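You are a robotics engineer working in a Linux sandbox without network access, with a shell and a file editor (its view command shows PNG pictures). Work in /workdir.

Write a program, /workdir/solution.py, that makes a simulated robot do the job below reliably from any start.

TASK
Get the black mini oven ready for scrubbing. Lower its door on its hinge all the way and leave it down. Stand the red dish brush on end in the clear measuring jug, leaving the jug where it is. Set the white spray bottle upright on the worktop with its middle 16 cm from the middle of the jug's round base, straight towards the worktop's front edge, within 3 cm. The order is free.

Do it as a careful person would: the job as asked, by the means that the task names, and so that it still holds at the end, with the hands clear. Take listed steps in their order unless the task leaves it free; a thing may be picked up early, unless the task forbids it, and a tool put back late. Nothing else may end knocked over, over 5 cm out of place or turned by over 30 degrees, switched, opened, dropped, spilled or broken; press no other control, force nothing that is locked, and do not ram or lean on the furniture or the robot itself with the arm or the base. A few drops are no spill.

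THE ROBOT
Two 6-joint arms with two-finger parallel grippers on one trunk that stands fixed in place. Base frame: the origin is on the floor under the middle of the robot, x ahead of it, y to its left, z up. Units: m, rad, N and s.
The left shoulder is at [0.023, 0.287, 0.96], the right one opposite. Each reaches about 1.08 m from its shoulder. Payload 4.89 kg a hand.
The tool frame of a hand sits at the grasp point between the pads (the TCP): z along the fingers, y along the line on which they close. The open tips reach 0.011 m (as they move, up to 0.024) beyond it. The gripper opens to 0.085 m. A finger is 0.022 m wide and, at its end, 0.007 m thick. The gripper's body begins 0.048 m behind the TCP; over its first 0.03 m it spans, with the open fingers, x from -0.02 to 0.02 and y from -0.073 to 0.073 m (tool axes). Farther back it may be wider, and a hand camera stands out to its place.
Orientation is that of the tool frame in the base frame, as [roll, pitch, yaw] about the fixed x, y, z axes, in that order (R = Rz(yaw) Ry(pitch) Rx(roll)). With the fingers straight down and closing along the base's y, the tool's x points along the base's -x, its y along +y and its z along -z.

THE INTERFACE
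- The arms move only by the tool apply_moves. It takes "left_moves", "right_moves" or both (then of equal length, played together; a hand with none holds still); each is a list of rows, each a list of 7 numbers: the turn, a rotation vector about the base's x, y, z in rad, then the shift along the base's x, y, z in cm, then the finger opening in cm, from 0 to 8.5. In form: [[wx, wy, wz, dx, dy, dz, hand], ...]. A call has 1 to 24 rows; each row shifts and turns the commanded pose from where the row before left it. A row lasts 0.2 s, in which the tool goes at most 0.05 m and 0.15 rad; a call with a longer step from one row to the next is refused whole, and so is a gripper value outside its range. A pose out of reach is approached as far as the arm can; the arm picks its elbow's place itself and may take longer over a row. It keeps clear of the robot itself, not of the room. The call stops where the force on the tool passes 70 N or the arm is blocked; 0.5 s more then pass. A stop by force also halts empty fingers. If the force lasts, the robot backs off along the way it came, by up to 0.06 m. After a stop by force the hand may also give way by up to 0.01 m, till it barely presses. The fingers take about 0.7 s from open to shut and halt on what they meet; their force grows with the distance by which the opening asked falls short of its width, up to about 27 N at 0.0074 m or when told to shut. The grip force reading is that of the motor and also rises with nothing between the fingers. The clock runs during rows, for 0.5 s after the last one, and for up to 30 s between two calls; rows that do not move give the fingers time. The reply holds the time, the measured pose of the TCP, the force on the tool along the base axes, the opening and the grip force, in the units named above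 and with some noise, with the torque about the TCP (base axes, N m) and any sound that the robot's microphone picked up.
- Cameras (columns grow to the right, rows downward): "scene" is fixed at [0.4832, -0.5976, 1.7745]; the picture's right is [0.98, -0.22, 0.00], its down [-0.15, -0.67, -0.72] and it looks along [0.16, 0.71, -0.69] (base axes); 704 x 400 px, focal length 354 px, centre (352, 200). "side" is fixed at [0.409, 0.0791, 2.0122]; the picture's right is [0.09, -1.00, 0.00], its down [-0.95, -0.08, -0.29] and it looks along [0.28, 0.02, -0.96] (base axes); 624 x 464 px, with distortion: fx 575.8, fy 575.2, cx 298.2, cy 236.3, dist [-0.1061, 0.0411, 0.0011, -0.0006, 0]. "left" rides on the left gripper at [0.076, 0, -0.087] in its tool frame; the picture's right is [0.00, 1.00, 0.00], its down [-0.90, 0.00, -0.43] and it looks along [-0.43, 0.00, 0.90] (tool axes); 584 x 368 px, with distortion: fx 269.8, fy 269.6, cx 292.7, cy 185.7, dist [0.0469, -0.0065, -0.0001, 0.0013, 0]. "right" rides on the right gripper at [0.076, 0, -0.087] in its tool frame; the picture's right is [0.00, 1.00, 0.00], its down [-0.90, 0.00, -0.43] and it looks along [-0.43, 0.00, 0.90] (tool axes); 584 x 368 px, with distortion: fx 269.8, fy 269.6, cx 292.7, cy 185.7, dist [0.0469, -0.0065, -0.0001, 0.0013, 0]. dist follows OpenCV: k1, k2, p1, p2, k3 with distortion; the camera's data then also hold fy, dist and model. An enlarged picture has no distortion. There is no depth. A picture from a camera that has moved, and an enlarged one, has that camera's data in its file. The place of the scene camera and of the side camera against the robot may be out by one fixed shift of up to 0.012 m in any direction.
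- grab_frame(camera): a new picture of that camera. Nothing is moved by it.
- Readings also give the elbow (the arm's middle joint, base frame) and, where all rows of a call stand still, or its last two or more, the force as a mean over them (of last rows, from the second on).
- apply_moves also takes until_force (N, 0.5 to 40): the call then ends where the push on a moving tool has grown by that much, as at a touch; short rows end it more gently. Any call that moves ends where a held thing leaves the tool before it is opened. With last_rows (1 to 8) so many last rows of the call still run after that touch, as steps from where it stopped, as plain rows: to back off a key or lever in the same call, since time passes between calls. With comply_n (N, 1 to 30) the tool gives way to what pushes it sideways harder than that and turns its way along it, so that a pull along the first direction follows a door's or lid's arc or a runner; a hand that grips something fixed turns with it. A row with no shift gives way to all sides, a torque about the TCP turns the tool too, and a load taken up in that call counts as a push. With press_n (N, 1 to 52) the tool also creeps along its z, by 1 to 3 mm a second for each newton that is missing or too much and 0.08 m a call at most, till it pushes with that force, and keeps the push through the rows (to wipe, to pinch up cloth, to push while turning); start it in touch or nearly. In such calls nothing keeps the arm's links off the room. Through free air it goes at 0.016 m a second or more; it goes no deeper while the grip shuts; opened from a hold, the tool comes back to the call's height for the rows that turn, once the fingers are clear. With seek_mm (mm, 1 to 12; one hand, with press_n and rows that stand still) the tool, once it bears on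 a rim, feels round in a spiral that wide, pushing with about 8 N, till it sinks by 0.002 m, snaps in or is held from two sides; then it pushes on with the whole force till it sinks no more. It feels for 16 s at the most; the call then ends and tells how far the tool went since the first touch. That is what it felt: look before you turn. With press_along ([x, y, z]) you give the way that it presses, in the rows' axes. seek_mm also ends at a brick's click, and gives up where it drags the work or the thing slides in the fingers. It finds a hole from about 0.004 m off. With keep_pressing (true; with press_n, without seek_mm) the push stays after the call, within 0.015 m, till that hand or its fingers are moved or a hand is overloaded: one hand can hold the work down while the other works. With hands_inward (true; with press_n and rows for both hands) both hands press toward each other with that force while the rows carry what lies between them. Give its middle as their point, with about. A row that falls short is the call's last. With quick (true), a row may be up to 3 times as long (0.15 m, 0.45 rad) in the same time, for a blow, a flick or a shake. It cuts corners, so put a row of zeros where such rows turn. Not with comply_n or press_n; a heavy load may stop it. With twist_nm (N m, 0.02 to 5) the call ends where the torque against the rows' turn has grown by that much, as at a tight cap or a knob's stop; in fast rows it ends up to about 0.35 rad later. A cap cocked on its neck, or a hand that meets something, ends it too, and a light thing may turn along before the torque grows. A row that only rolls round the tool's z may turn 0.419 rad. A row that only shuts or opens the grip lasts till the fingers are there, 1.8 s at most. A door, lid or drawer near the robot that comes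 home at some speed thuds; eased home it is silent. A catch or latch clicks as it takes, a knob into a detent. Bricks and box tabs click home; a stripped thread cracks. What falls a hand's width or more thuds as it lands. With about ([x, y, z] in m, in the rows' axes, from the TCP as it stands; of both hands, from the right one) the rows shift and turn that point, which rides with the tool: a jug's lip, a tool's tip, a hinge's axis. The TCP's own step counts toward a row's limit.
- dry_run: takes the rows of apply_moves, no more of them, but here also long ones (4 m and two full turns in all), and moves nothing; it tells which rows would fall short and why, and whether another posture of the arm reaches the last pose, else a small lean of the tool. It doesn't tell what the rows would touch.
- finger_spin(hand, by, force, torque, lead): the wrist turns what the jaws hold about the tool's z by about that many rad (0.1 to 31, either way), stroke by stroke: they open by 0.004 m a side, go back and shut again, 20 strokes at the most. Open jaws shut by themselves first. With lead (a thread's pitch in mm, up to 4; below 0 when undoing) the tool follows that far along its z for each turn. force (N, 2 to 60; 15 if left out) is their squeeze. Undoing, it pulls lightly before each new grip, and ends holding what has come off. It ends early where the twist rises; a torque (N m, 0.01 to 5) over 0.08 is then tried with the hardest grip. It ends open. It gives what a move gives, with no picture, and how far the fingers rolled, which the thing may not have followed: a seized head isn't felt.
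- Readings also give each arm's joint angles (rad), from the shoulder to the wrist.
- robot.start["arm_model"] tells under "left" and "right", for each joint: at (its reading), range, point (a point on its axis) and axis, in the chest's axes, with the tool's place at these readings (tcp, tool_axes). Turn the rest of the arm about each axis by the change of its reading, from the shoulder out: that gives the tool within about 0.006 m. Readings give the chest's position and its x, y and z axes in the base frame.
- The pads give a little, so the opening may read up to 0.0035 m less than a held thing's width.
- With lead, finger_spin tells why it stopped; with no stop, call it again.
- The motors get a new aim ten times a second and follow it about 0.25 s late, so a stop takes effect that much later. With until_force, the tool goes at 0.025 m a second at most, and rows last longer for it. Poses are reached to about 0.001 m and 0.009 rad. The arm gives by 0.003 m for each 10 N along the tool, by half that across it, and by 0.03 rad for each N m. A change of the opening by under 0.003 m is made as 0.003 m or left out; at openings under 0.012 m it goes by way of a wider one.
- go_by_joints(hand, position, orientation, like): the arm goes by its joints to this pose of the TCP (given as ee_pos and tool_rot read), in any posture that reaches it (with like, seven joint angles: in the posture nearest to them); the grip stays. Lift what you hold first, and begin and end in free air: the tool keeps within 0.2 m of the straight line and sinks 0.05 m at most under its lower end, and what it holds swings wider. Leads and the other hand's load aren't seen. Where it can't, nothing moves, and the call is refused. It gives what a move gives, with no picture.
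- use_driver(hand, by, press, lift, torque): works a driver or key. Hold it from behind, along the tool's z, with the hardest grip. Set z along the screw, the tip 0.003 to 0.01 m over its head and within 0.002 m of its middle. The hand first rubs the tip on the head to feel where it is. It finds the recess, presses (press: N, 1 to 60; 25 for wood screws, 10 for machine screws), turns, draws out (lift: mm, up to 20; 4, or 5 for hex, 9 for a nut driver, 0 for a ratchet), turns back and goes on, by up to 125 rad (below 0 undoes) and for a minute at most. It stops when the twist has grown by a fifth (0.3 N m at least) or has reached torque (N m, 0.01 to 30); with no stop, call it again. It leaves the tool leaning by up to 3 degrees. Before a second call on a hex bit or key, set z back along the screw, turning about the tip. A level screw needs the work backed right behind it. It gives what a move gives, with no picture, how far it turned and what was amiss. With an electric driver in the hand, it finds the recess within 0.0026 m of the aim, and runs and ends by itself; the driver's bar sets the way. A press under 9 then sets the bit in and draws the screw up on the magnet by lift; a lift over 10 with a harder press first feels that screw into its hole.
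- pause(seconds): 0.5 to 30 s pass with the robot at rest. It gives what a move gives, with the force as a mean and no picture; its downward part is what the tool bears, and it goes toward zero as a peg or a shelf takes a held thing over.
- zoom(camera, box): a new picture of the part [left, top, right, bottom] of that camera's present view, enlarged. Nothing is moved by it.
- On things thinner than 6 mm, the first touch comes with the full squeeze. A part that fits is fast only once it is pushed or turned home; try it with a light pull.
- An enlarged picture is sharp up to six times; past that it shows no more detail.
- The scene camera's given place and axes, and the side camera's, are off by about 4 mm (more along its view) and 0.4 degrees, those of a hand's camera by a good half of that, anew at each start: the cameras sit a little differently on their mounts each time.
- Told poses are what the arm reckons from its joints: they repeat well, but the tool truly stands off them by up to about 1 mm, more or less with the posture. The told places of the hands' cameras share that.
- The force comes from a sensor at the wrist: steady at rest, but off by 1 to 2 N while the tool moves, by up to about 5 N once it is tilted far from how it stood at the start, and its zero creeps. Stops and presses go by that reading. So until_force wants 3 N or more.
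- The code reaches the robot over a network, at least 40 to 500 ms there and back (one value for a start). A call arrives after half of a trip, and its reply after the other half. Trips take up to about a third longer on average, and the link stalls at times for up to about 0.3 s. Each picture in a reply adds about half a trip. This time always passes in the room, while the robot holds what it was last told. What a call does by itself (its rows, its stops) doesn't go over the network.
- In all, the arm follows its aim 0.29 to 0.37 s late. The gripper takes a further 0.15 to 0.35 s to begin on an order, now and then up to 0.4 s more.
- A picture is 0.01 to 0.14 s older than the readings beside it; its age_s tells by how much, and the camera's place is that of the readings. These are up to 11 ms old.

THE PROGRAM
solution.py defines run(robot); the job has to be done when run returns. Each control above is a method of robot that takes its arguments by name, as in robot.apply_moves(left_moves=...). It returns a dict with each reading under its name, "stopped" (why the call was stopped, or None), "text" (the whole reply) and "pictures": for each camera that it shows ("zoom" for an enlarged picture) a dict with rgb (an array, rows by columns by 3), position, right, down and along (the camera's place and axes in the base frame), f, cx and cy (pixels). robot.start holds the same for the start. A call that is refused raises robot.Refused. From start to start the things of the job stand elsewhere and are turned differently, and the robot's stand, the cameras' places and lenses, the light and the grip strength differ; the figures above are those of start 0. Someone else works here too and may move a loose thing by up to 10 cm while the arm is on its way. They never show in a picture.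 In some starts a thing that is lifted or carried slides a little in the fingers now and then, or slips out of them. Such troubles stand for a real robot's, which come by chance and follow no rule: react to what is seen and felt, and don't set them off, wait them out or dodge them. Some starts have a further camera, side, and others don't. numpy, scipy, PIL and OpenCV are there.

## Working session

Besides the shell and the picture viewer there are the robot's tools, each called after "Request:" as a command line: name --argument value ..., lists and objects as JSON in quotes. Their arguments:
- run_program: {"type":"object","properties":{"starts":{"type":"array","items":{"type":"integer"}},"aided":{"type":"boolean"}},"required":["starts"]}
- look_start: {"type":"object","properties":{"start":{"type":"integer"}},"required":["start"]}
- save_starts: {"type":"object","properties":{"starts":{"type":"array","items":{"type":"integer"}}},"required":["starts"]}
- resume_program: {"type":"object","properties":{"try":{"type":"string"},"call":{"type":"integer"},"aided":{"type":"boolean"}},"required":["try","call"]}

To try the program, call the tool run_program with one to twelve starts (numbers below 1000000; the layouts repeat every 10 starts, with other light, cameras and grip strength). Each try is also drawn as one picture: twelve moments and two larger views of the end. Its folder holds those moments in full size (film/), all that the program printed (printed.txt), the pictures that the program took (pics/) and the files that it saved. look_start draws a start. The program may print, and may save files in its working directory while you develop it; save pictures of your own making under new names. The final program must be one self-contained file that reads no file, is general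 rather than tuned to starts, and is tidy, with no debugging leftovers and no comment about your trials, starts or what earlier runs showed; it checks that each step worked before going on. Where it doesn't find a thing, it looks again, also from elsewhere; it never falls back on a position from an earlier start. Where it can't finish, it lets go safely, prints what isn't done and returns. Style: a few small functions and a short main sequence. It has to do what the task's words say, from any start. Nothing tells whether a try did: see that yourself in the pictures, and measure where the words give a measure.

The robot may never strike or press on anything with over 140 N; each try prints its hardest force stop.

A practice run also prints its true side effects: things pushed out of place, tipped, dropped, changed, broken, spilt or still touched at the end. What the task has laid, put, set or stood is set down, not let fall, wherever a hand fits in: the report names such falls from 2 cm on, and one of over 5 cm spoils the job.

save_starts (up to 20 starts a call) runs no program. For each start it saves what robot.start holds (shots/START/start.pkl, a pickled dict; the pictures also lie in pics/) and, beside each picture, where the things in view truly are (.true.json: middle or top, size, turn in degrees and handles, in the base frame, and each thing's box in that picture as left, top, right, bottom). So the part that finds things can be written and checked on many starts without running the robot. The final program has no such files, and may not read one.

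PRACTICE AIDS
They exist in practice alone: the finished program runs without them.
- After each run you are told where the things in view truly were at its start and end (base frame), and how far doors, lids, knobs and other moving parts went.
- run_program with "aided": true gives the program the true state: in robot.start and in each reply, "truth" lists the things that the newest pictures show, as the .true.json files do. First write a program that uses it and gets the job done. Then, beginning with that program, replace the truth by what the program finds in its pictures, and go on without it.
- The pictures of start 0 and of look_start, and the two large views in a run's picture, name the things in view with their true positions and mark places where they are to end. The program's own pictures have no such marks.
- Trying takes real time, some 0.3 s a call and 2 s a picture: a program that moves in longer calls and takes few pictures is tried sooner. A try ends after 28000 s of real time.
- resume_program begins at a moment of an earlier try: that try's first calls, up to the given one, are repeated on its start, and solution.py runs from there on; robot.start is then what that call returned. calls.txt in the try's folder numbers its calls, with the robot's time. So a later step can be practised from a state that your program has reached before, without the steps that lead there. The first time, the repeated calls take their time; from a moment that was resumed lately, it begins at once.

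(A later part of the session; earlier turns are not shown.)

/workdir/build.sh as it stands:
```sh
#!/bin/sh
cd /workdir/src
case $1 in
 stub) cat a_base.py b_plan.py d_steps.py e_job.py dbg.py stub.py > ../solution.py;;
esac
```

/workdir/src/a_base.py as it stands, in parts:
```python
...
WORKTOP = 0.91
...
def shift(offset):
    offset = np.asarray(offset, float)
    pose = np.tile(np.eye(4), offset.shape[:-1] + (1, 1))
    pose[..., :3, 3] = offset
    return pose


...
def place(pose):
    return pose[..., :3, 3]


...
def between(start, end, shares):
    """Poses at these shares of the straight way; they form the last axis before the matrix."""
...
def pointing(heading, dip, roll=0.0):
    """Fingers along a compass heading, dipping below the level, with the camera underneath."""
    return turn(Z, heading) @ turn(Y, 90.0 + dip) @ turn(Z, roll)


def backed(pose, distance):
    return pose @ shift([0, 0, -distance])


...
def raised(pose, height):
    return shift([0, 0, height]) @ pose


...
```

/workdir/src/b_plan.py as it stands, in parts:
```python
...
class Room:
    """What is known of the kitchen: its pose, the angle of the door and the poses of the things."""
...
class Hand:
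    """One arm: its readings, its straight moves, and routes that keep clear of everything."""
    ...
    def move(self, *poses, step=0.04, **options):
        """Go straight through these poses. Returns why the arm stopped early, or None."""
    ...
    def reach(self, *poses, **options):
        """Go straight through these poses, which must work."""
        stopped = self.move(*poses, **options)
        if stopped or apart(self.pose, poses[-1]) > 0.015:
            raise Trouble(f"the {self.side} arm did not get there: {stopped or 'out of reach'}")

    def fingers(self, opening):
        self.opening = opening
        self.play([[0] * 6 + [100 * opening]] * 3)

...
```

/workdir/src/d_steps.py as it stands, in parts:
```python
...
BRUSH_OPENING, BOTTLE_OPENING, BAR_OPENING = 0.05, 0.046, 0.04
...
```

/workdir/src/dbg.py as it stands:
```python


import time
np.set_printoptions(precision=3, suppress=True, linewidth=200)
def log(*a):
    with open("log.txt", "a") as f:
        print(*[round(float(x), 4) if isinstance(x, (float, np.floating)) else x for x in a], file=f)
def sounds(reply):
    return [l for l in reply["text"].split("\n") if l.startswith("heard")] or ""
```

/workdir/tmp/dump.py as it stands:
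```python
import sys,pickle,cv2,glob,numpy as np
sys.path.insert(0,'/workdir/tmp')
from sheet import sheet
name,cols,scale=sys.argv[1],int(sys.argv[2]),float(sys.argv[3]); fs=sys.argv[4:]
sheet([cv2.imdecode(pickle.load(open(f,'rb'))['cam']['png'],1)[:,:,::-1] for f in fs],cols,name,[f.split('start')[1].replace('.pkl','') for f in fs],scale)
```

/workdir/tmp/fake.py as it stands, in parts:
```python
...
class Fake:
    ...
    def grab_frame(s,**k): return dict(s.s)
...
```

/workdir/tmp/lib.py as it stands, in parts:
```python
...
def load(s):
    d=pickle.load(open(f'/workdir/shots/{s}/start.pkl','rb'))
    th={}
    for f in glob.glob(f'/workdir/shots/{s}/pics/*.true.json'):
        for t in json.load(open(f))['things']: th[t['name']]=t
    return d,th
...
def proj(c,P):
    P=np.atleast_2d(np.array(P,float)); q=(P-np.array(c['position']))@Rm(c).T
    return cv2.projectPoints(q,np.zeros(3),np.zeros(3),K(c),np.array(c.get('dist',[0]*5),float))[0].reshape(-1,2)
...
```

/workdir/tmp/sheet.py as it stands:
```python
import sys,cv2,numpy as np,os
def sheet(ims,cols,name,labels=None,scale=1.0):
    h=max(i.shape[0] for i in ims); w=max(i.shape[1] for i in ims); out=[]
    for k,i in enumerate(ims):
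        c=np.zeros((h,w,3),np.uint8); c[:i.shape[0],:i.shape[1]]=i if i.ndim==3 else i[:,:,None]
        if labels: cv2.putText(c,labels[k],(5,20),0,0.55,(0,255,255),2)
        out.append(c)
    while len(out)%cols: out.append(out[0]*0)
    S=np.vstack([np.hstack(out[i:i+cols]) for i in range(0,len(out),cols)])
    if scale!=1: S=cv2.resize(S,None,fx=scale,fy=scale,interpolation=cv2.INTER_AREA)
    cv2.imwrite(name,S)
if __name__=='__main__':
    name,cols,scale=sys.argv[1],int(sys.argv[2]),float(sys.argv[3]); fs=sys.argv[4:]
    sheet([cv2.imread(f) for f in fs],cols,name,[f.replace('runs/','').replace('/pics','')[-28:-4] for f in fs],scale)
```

Request:
resume_program --try "008_start26" --call 148 --aided true

```text
start 26: the program ran to its end; ended at 211 s after 8 calls; force stops 0; side effects: spray cleaner tipped; jug was pushed out of place; oven door was not taken as far as it goes; picture: runs/010_start26/film.png
truly, at the start (base frame, m): mini oven door middle [0.777, 0.409, 1.053], turned to -0.0 degrees (shut 0.0, open 88.0); dish brush middle [0.756, -0.118, 0.93], turned -126.0 degrees; jug top [0.933, -0.128, 0.914], turned -90.0 degrees; spray bottle middle [0.976, 0.086, 1.045], turned -90.0 degrees
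truly, at the end (base frame, m): mini oven door middle [0.777, 0.409, 1.053], turned to -0.0 degrees (shut 0.0, open 88.0); dish brush middle [0.832, -0.354, 1.022], turned 178.0 degrees; jug top [0.804, -0.363, 0.914], turned 57.0 degrees; spray bottle middle [1.017, -0.057, 0.937], turned -98.0 degrees; mini oven plug middle [1.147, 0.02, 1.03], turned -90.0 degrees; mini oven temperature dial middle [0.763, 0.189, 1.102], turned to 0.0 degrees (shut 0.0, open 270.0); spray bottle trigger middle [1.112, -0.033, 0.935], turned to -0.0 degrees (shut 0.0, open 20.0); mini oven timer dial middle [0.763, 0.189, 1.004], turned to 0.0 degrees (shut 0.0, open 270.0); mini oven cord middle [1.113, 0.077, 0.929]; measuring jug middle [0.812, -0.35, 0.982], turned 57.0 degrees; mandarin middle [0.932, -0.439, 0.943], turned -90.0 degrees; serving bowl middle [0.95, -0.47, 0.96], turned -90.0 degrees
truly, parts that move: mini oven door turns from 0 (shut) to 88 (open) degrees: -0 at the start, -0 to -0 on the way, -0 at the end; mini oven temperature dial turns from 0 (shut) to 270 (open) degrees: 0 at the start, 0 to 0 on the way, 0 at the end; mini oven timer dial turns from 0 (shut) to 270 (open) degrees: 0 at the start, 0 to 0 on the way, 0 at the end; spray bottle trigger turns from 0 (shut) to 20 (open) degrees: -0 at the start, -0 to -0 on the way, -0 at the end; top right red kitchen unit drawer slides from 0 (shut) to 475 (open) mm: 0 at the start, 0 to 0 on the way, 0 at the end; second right red kitchen unit drawer slides from 0 (shut) to 475 (open) mm: 0 at the start, 0 to 0 on the way, 0 at the end; right red kitchen unit cupboard door turns from 0 (shut) to 94 (open) degrees: 0 at the start, 0 to 0 on the way, 0 at the end
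moves 0 stopped stopped in row 7 (right hand): the held thing left the tool; the commanded pose is now the measured one
```

```bash
cd /workdir && d=$(ls -d runs/* | tail -1); echo $d; cat $d/log.txt | cut -c1-170
```

```text
runs/010_start26
BOTTLE gripped [0.976, 0.085, 1.045] -91.0 0 tool [0.972 0.078 1.108] 0.0304 3.4
move right [0.972 0.079 1.123] gap 0.0304 F [ 2.8  0.9 -4.8] None 
BOTTLE lifted [0.977, 0.085, 1.06] -91.0 0 tool [0.972 0.079 1.123] 0.0304 -4.8
move right [ 0.896 -0.064  1.123] gap 0.0 F [3.2 1.  3.1] stopped in row 7 (right hand): the held thing left the tool; the commanded pose is now the measured one 
STOP stopped in row 7 (right hand): the held thing left the tool; the commanded pose is now the measured one
BOTTLE after [1.017, -0.058, 0.937] -98.0 91 tool [ 0.896 -0.064  1.123] 0.0 3.1
BOTTLE after [1.017, -0.057, 0.937] -98.0 91 tool [ 0.896 -0.064  1.123] 0.0 3.1
BOTTLE after [1.017, -0.057, 0.937] -98.0 91 tool [ 0.896 -0.064  1.123] 0.0 3.1
BOTTLE after [1.017, -0.057, 0.937] -98.0 91 tool [ 0.896 -0.064  1.123] 0.0 3.1
```

View /workdir/runs/010_start26/film.png

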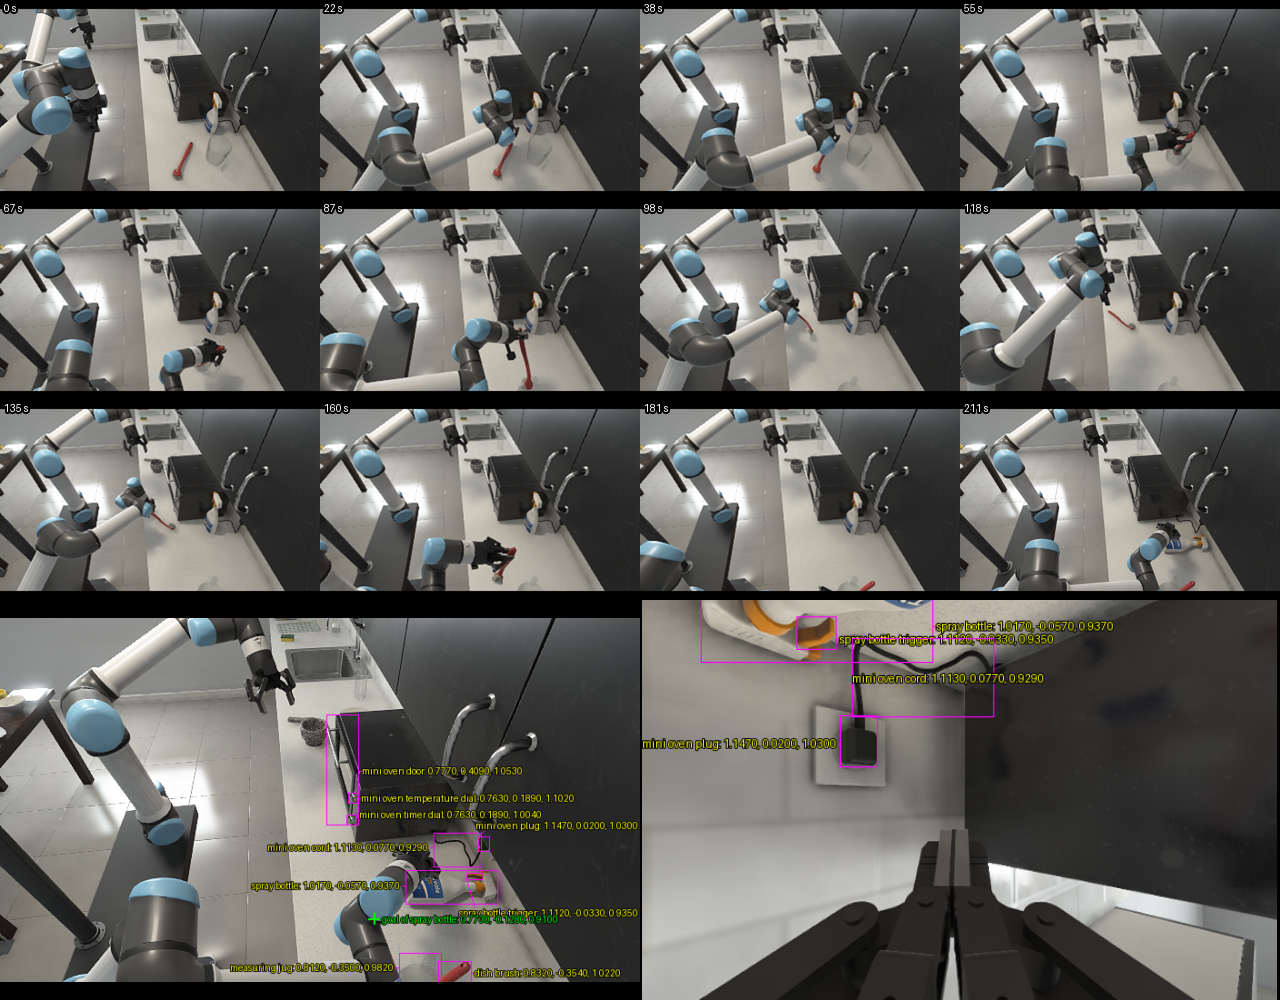

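```bash
cd /workdir && cat > src/exp.py <<'EOF'

def state(hand, tag):
    r = hand.robot.grab_frame(camera="right"); b = [t for t in r["truth"] if t["name"] == "spray bottle"]
    if b: log("BOTTLE", tag, b[0]["centre"], b[0]["yaw"], b[0]["tilt"], "tool", place(hand.pose), hand.gap, hand.force[2])

def run(robot):
    room = Room(); hand = Hand(robot, "right", room); hand.opening = 0
    hand.reach(raised(hand.pose, 0.015), step=0.005); state(hand, "lifted")
    a = hand.pose; b = shift([-0.076, -0.142, 0]) @ a
    for p in [*between(a, b, np.arange(1, 17) / 16), *between(b, a, np.arange(1, 9) / 8)]:
        stopped = hand.move(p, step=0.0105)
        if stopped or hand.gap < 0.01:
            log("STOP", stopped)
            for k in range(3): state(hand, "after")
            break
        state(hand, "way")
    print("stopped", stopped)
EOF
cat > mkexp.sh <<'EOF'
cd /workdir/src && cat a_base.py b_plan.py d_steps.py e_job.py dbg.py stub.py exp.py > ../solution.py; cd ..; sed -i 's/self.base = np.add(robot.start\["chest position"\], robot.start\["arm_model"\]\[side\]\["point"\]\[0\])/self.base = np.array([0.06, 0.42 if side == "left" else -0.42, 0.96+0.0])/' solution.py
EOF
sh mkexp.sh; python3 -c "
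import pickle; d=pickle.load(open('/workdir/shots/0/start.pkl','rb')); print(d['arm_model']['right']['point'][0], d['chest position'])
for s in range(20):
    d=pickle.load(open(f'/workdir/shots/{s}/start.pkl','rb')); print(s, d['left_ee_pos'], d['right_ee_pos'], end='; ')"
```

```text
[0.06, -0.42, 0.0] [0.0001, 0.0, 0.9599]
0 [0.328, 0.2069, 1.3137] [0.3728, -0.1063, 1.3139]; 1 [0.3419, 0.1832, 1.314] [0.3726, -0.1079, 1.3143]; 2 [0.3375, 0.1922, 1.3488] [0.3679, -0.1243, 1.3136]; 3 [0.3509, 0.1655, 1.314] [0.3652, -0.1329, 1.3543]; 4 [0.3255, 0.2113, 1.314] [0.3844, -0.0528, 1.3507]; 5 [0.3397, 0.1871, 1.3642] [0.3588, -0.147, 1.3452]; 6 [0.3446, 0.1786, 1.3486] [0.3831, -0.0596, 1.3144]; 7 [0.3386, 0.1903, 1.3139] [0.38, -0.0777, 1.3564]; 8 [0.3265, 0.2109, 1.3138] [0.3716, -0.1124, 1.3141]; 9 [0.3479, 0.1711, 1.3142] [0.3456, -0.1764, 1.3136]; 10 [0.341, 0.1849, 1.3138] [0.3731, -0.1068, 1.3711]; 11 [0.3485, 0.1705, 1.3142] [0.3675, -0.1226, 1.3139]; 12 [0.3259, 0.2104, 1.314] [0.3758, -0.0936, 1.3144]; 13 [0.3572, 0.6272, 1.3137] [0.3483, -0.1717, 1.3148]; 14 [0.3282, 0.2061, 1.3532] [0.3741, -0.1001, 1.3626]; 15 [0.3316, 0.202, 1.3751] [0.3699, -0.1159, 1.3135]; 16 [0.3355, 0.1953, 1.3142] [0.3792, -0.0818, 1.3688]; 17 [0.3358, 0.1948, 1.314] [0.3716, -0.112, 1.3137]; 18 [0.3359, 0.1935, 1.3602] [0.3783, -0.087, 1.3648]; 19 [0.361, 0.1418, 1.3143] [0.3678, -0.1239, 1.3388]; 
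```

Request:
resume_program --try "008_start26" --call 148 --aided true

```text
start 26: the program ran to its end; ended at 248 s after 50 calls; force stops 0; side effects: jug was pushed out of place; spray cleaner is still touched; oven door was not taken as far as it goes; picture: runs/011_start26/film.png
truly, at the start (base frame, m): mini oven door middle [0.777, 0.409, 1.053], turned to -0.0 degrees (shut 0.0, open 88.0); dish brush middle [0.756, -0.118, 0.93], turned -126.0 degrees; jug top [0.933, -0.128, 0.914], turned -90.0 degrees; spray bottle middle [0.976, 0.086, 1.045], turned -90.0 degrees
truly, at the end (base frame, m): mini oven door middle [0.777, 0.409, 1.053], turned to -0.0 degrees (shut 0.0, open 88.0); dish brush middle [0.832, -0.354, 1.022], turned 178.0 degrees; jug top [0.804, -0.363, 0.914], turned 57.0 degrees; spray bottle middle [0.981, 0.088, 1.047], turned -88.0 degrees; spray bottle trigger middle [0.987, 0.129, 1.135], turned to -0.0 degrees (shut 0.0, open 20.0); mini oven plug middle [1.147, 0.02, 1.03], turned -90.0 degrees; mini oven temperature dial middle [0.763, 0.189, 1.102], turned to 0.0 degrees (shut 0.0, open 270.0); mini oven cord middle [1.113, 0.077, 0.929]; mini oven timer dial middle [0.763, 0.189, 1.004], turned to 0.0 degrees (shut 0.0, open 270.0)
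truly, parts that move: mini oven door turns from 0 (shut) to 88 (open) degrees: -0 at the start, -0 to -0 on the way, -0 at the end; spray bottle trigger turns from 0 (shut) to 20 (open) degrees: -0 at the start, -0 to -0 on the way, -0 at the end; mini oven temperature dial turns from 0 (shut) to 270 (open) degrees: 0 at the start, 0 to 0 on the way, 0 at the end; mini oven timer dial turns from 0 (shut) to 270 (open) degrees: 0 at the start, 0 to 0 on the way, 0 at the end
stopped None
```

```bash
cd /workdir && d=$(ls -d runs/* | tail -1); echo $d; grep -v "^move" $d/log.txt | cut -c1-170; tail -8 $d/calls.txt
```

```text
runs/011_start26
BOTTLE lifted [0.976, 0.085, 1.06] -91.0 0 tool [0.972 0.079 1.123] 0.0304 -5.1
BOTTLE way [0.972, 0.077, 1.06] -91.0 0 tool [0.967 0.07  1.122] 0.0304 -4.9
BOTTLE way [0.967, 0.067, 1.06] -91.0 0 tool [0.962 0.061 1.123] 0.0304 -4.7
BOTTLE way [0.962, 0.059, 1.06] -91.0 0 tool [0.957 0.052 1.123] 0.0304 -4.9
BOTTLE way [0.958, 0.05, 1.06] -91.0 1 tool [0.953 0.043 1.123] 0.0304 -5.3
BOTTLE way [0.953, 0.042, 1.061] -91.0 1 tool [0.948 0.034 1.124] 0.0304 -5.3
BOTTLE way [0.949, 0.032, 1.06] -91.0 0 tool [0.944 0.025 1.122] 0.0304 -4.7
BOTTLE way [0.943, 0.023, 1.061] -91.0 1 tool [0.938 0.017 1.124] 0.0304 -5.0
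BOTTLE way [0.939, 0.014, 1.06] -91.0 0 tool [0.934 0.007 1.122] 0.0304 -4.7
BOTTLE way [0.934, 0.006, 1.061] -91.0 0 tool [ 0.929 -0.002  1.123] 0.0304 -5.1
BOTTLE way [0.929, -0.003, 1.061] -91.0 1 tool [ 0.924 -0.009  1.123] 0.0304 -5.0
BOTTLE way [0.925, -0.013, 1.061] -91.0 1 tool [ 0.921 -0.02   1.123] 0.0304 -5.1
BOTTLE way [0.92, -0.021, 1.061] -91.0 1 tool [ 0.915 -0.028  1.123] 0.0304 -4.9
BOTTLE way [0.914, -0.03, 1.061] -91.0 1 tool [ 0.91  -0.037  1.123] 0.0304 -5.1
BOTTLE way [0.91, -0.039, 1.06] -91.0 0 tool [ 0.905 -0.046  1.123] 0.0304 -4.8
BOTTLE way [0.906, -0.047, 1.061] -91.0 0 tool [ 0.901 -0.054  1.123] 0.0304 -4.9
BOTTLE way [0.9, -0.057, 1.06] -91.0 1 tool [ 0.896 -0.063  1.123] 0.0304 -4.7
BOTTLE way [0.909, -0.04, 1.06] -91.0 1 tool [ 0.905 -0.047  1.123] 0.0304 -5.2
BOTTLE way [0.92, -0.021, 1.06] -91.0 0 tool [ 0.915 -0.028  1.123] 0.0304 -5.4
BOTTLE way [0.929, -0.003, 1.06] -91.0 0 tool [ 0.924 -0.01   1.123] 0.0304 -4.8
BOTTLE way [0.938, 0.014, 1.06] -91.0 0 tool [0.934 0.008 1.123] 0.0304 -4.9
BOTTLE way [0.948, 0.032, 1.06] -91.0 0 tool [0.943 0.025 1.123] 0.0304 -5.2
BOTTLE way [0.957, 0.05, 1.06] -91.0 0 tool [0.953 0.043 1.123] 0.0304 -4.5
BOTTLE way [0.967, 0.068, 1.06] -91.0 0 tool [0.962 0.06  1.123] 0.0304 -5.4
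BOTTLE way [0.981, 0.088, 1.047] -88.0 6 tool [0.973 0.075 1.126] 0.0326 -1.9
191 242.3 s apply_moves
192 242.6 s grab_frame
193 244.1 s apply_moves
194 244.4 s grab_frame
195 246.0 s apply_moves
196 246.3 s grab_frame
197 247.8 s apply_moves
198 248.2 s grab_frame
```

```bash
cd /workdir && ls src runs && tail -25 solution.py && python3 tmp/dump.py tmp/s.png 3 1 runs/008_start26/d0{53,55,57}_right*.pkl $(ls runs/008_start26/*right_heldbottle.pkl | head -1) $(ls runs/008_start2{0,1,3,5,8,9}/*right_heldbottle.pkl | awk -F/ '!s[$2]++') 2>&1 | tail -1; ls runs/008_start26 | tail -22 | tr '\n' ' '
```

```text
runs:
002_start0
003_start0
004_start3
005_start0
006_start0
006_start3
006_start5
006_start6
007_start0
007_start3
007_start6
008_start20
008_start21
008_start22
008_start23
008_start24
008_start25
008_start26
008_start27
008_start28
008_start29
009_start24
009_start25
009_start26
009_start27
010_start26
011_start26

src:
a_base.py
aided.py
b_plan.py
d_steps.py
dbg.py
e_job.py
exp.py
stub.py

def survey(right):
    left = right.other
    look_from(right, *SEARCH_POSTS[0]); grab(right, "survey0")
    if right.room.door > 50: grab(left, "side")
    look_from(left, *WATCH_POST); grab(left, "watch")
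    look_from(right, *SEARCH_POSTS[1]); grab(right, "survey1")
    return adopt(right)

def state(hand, tag):
    r = hand.robot.grab_frame(camera="right"); b = [t for t in r["truth"] if t["name"] == "spray bottle"]
    if b: log("BOTTLE", tag, b[0]["centre"], b[0]["yaw"], b[0]["tilt"], "tool", place(hand.pose), hand.gap, hand.force[2])

def run(robot):
    room = Room(); hand = Hand(robot, "right", room); hand.opening = 0
    hand.reach(raised(hand.pose, 0.015), step=0.005); state(hand, "lifted")
    a = hand.pose; b = shift([-0.076, -0.142, 0]) @ a
    for p in [*between(a, b, np.arange(1, 17) / 16), *between(b, a, np.arange(1, 9) / 8)]:
        stopped = hand.move(p, step=0.0105)
        if stopped or hand.gap < 0.01:
            log("STOP", stopped)
            for k in range(3): state(hand, "after")
            break
        state(hand, "way")
    print("stopped", stopped)
d072_left_heldbrush.pkl d073_right_heldbrush.pkl d074_right_survey0.pkl d075_left_watch.pkl d076_right_survey1.pkl d077_left_near.pkl d078_right_near.pkl d079_left_near.pkl d080_right_near.pkl d081_left_heldbottle.pkl d082_right_heldbottle.pkl d083_left_heldbottle.pkl d084_right_heldbottle.pkl d085_right_survey0.pkl d086_left_watch.pkl d087_right_survey1.pkl film film.png log.txt pics printed.txt solution.py 
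```

```bash
cd /workdir && cat > src/exp.py <<'EOF'

HEAD, DIP, SHALLOW, HEIGHT, STEP = 60, 8, 0.0, 0.015, 0.025
def state(hand, tag):
    r = hand.robot.grab_frame(camera="right"); b = [t for t in r["truth"] if t["name"] == "spray bottle"]
    if b: log("BOTTLE", tag, b[0]["centre"], b[0]["yaw"], b[0]["tilt"], "tool", place(hand.pose), hand.gap, hand.force[2])

def run(robot):
    room = Room(); hand = Hand(robot, "right", room); hand.opening = BOTTLE_OPENING
    tool = backed(shift([0.976, 0.083, WORKTOP + 0.195]) @ pointing(HEAD, DIP, 0), SHALLOW)
    hand.move(backed(tool, 0.07)); hand.move(tool, step=0.012); hand.fingers(0); state(hand, "gripped")
    hand.move(raised(hand.pose, HEIGHT), step=0.005); state(hand, "lifted")
    a = hand.pose; b = shift([-0.076, -0.142, 0]) @ a
    for i in range(8):
        stopped = hand.move((b, a)[i % 2], step=STEP)
        if stopped or hand.gap < 0.01:
            log("STOP", stopped)
            for k in range(2): state(hand, "after")
            break
        state(hand, "way")
    print("moves", i, "stopped", stopped)
EOF
sh mkexp.sh
```

```text
(no output)
```

Request:
resume_program --try "008_start26" --call 143 --aided true

```text
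start 26: the program ran to its end; ended at 208 s after 9 calls; force stops 0; side effects: jug was pushed out of place; oven door was not taken as far as it goes; picture: runs/012_start26/film.png
truly, at the start (base frame, m): mini oven door middle [0.777, 0.409, 1.053], turned to -0.0 degrees (shut 0.0, open 88.0); dish brush middle [0.756, -0.118, 0.93], turned -126.0 degrees; jug top [0.933, -0.128, 0.914], turned -90.0 degrees; spray bottle middle [0.976, 0.086, 1.045], turned -90.0 degrees
truly, at the end (base frame, m): mini oven door middle [0.777, 0.409, 1.053], turned to -0.0 degrees (shut 0.0, open 88.0); dish brush middle [0.854, -0.383, 1.021], turned 173.0 degrees; jug top [0.824, -0.38, 0.914], turned 55.0 degrees; spray bottle middle [0.981, 0.094, 1.045], turned -87.0 degrees; spray bottle trigger middle [0.979, 0.131, 1.135], turned to -0.0 degrees (shut 0.0, open 20.0); mini oven temperature dial middle [0.763, 0.189, 1.102], turned to 0.0 degrees (shut 0.0, open 270.0); mini oven plug middle [1.147, 0.02, 1.03], turned -90.0 degrees; measuring jug middle [0.832, -0.368, 0.982], turned 55.0 degrees; mini oven timer dial middle [0.763, 0.189, 1.004], turned to 0.0 degrees (shut 0.0, open 270.0); mini oven cord middle [1.113, 0.077, 0.929]; mandarin middle [0.952, -0.455, 0.943], turned -90.0 degrees
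truly, parts that move: mini oven door turns from 0 (shut) to 88 (open) degrees: -0 at the start, -0 to -0 on the way, -0 at the end; mini oven temperature dial turns from 0 (shut) to 270 (open) degrees: 0 at the start, 0 to 0 on the way, 0 at the end; mini oven timer dial turns from 0 (shut) to 270 (open) degrees: 0 at the start, 0 to 0 on the way, 0 at the end; spray bottle trigger turns from 0 (shut) to 20 (open) degrees: -0 at the start, -0 to -0 on the way, -0 at the end; top right red kitchen unit drawer slides from 0 (shut) to 475 (open) mm: 0 at the start, 0 to 0 on the way, 0 at the end; second right red kitchen unit drawer slides from 0 (shut) to 475 (open) mm: 0 at the start, 0 to 0 on the way, 0 at the end; right red kitchen unit cupboard door turns from 0 (shut) to 94 (open) degrees: 0 at the start, 0 to 0 on the way, 0 at the end
moves 0 stopped None
```

```bash
cd /workdir && d=$(ls -d runs/* | tail -1); echo $d; cat $d/log.txt | cut -c1-150
```

```text
runs/012_start26
move right [0.927 0.031 1.159] gap 0.0464 F [ 3.5 -0.2  2.2] stopped in row 3 (right hand): the arm was blocked (forearm on something outside); the co
move right [0.95  0.05  1.157] gap 0.0477 F [  2.3 -12.6  -1. ] stopped in row 6 (right hand): the arm was blocked (forearm on something outside); the
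move right [0.951 0.051 1.16 ] gap 0.0 F [3.4 0.4 3.1] stopped in row 3 (right hand): the held thing left the tool; the commanded pose is now the meas
BOTTLE gripped [0.981, 0.094, 1.045] -88.0 0 tool [0.951 0.051 1.16 ] 0.0 3.1
move right [0.951 0.05  1.175] gap 0.0 F [3.8 0.  2.4] None 
BOTTLE lifted [0.981, 0.094, 1.045] -87.0 0 tool [0.951 0.05  1.175] 0.0 2.4
move right [ 0.875 -0.092  1.174] gap 0.0 F [4.  0.7 3.5] None 
STOP None
BOTTLE after [0.981, 0.094, 1.045] -87.0 0 tool [ 0.875 -0.092  1.174] 0.0 3.5
BOTTLE after [0.981, 0.094, 1.045] -87.0 0 tool [ 0.875 -0.092  1.174] 0.0 3.5
```

```bash
cd /workdir && ./build.sh stub && fs=""; for s in 20 21 23 29; do n=$(ls runs/008_start$s/*right_near.pkl | tail -2); h=$(ls runs/008_start$s/*right_heldbottle.pkl | head -1); fs="$fs $n $h"; done; python3 tmp/dump.py tmp/s.png 3 1 $fs
```

```text
(no output)
```

View /workdir/tmp/s.png

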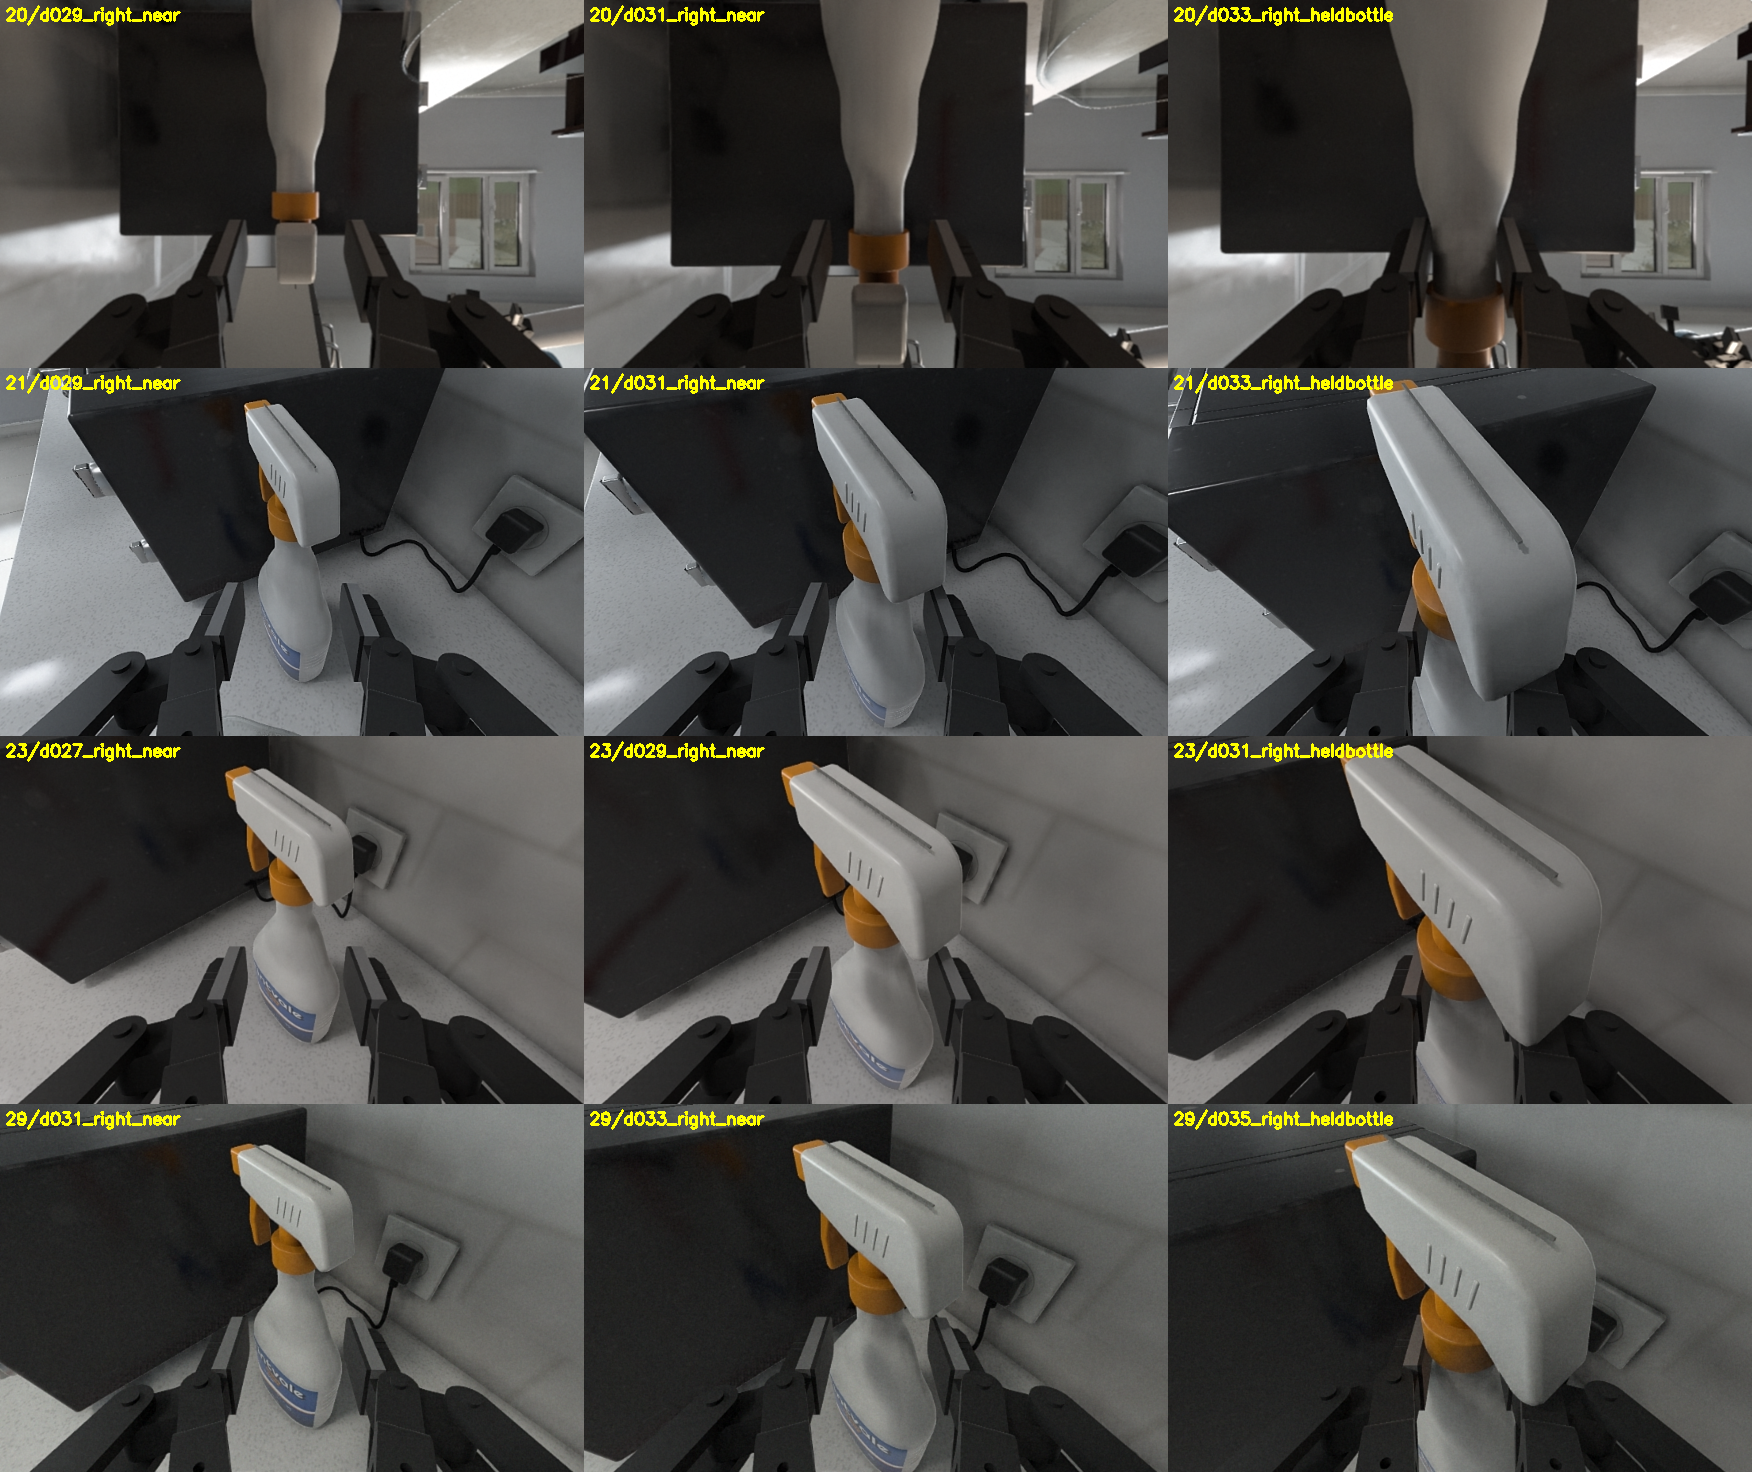

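```bash
cd /workdir && cat > tmp/data.py <<'EOF'
import sys,pickle,cv2,glob,numpy as np,re
sys.path.insert(0,'/workdir/tmp')
from sheet import sheet
def rec(f):
    d=pickle.load(open(f,'rb')); d['cam']['rgb']=cv2.imdecode(d['cam']['png'],1); d['f']=f; d['name']=f.split('start')[1].replace('.pkl',''); return d
def files(pat,runs='008'): return sorted(glob.glob(f'/workdir/runs/{runs}_start*/d*{pat}.pkl'))
EOF
cat > tmp/jugcrop.py <<'EOF'
from data import *
from lib import proj
ims=[];lab=[]
for s in (20,21,23,24,25,28):
    fs=[f for f in files('') if f'start{s}' in f]
    pick=[[f for f in fs if t in f][i] for t,i in (('survey0',0),('survey1',0),('watch',0),('survey0',1),('survey1',-1),('left_heldbrush',-1))]
    for f in pick:
        d=rec(f); c=d['cam']; j=np.array(d['truth']['jug']['top'])+[0,0,0.07]
        u,v=proj(c,[j])[0]; r=c['f']*0.13/((j-c['position'])@c['along'])
        M=np.array([[-r/140,0,u+r],[0,-r/140,v+r]])
        im=cv2.warpAffine(c['rgb'][:,:,::-1],M,(280,280),flags=cv2.WARP_INVERSE_MAP|cv2.INTER_CUBIC).astype(float)
        m=np.percentile(im,70); ims.append(np.clip((im/m-0.55)*450,0,255).astype(np.uint8)); lab.append(d['name'][:2]+d['name'][7:])
sheet(ims,6,'s.png',lab)
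EOF
cd tmp && python3 jugcrop.py
```

```text
(no output)
```

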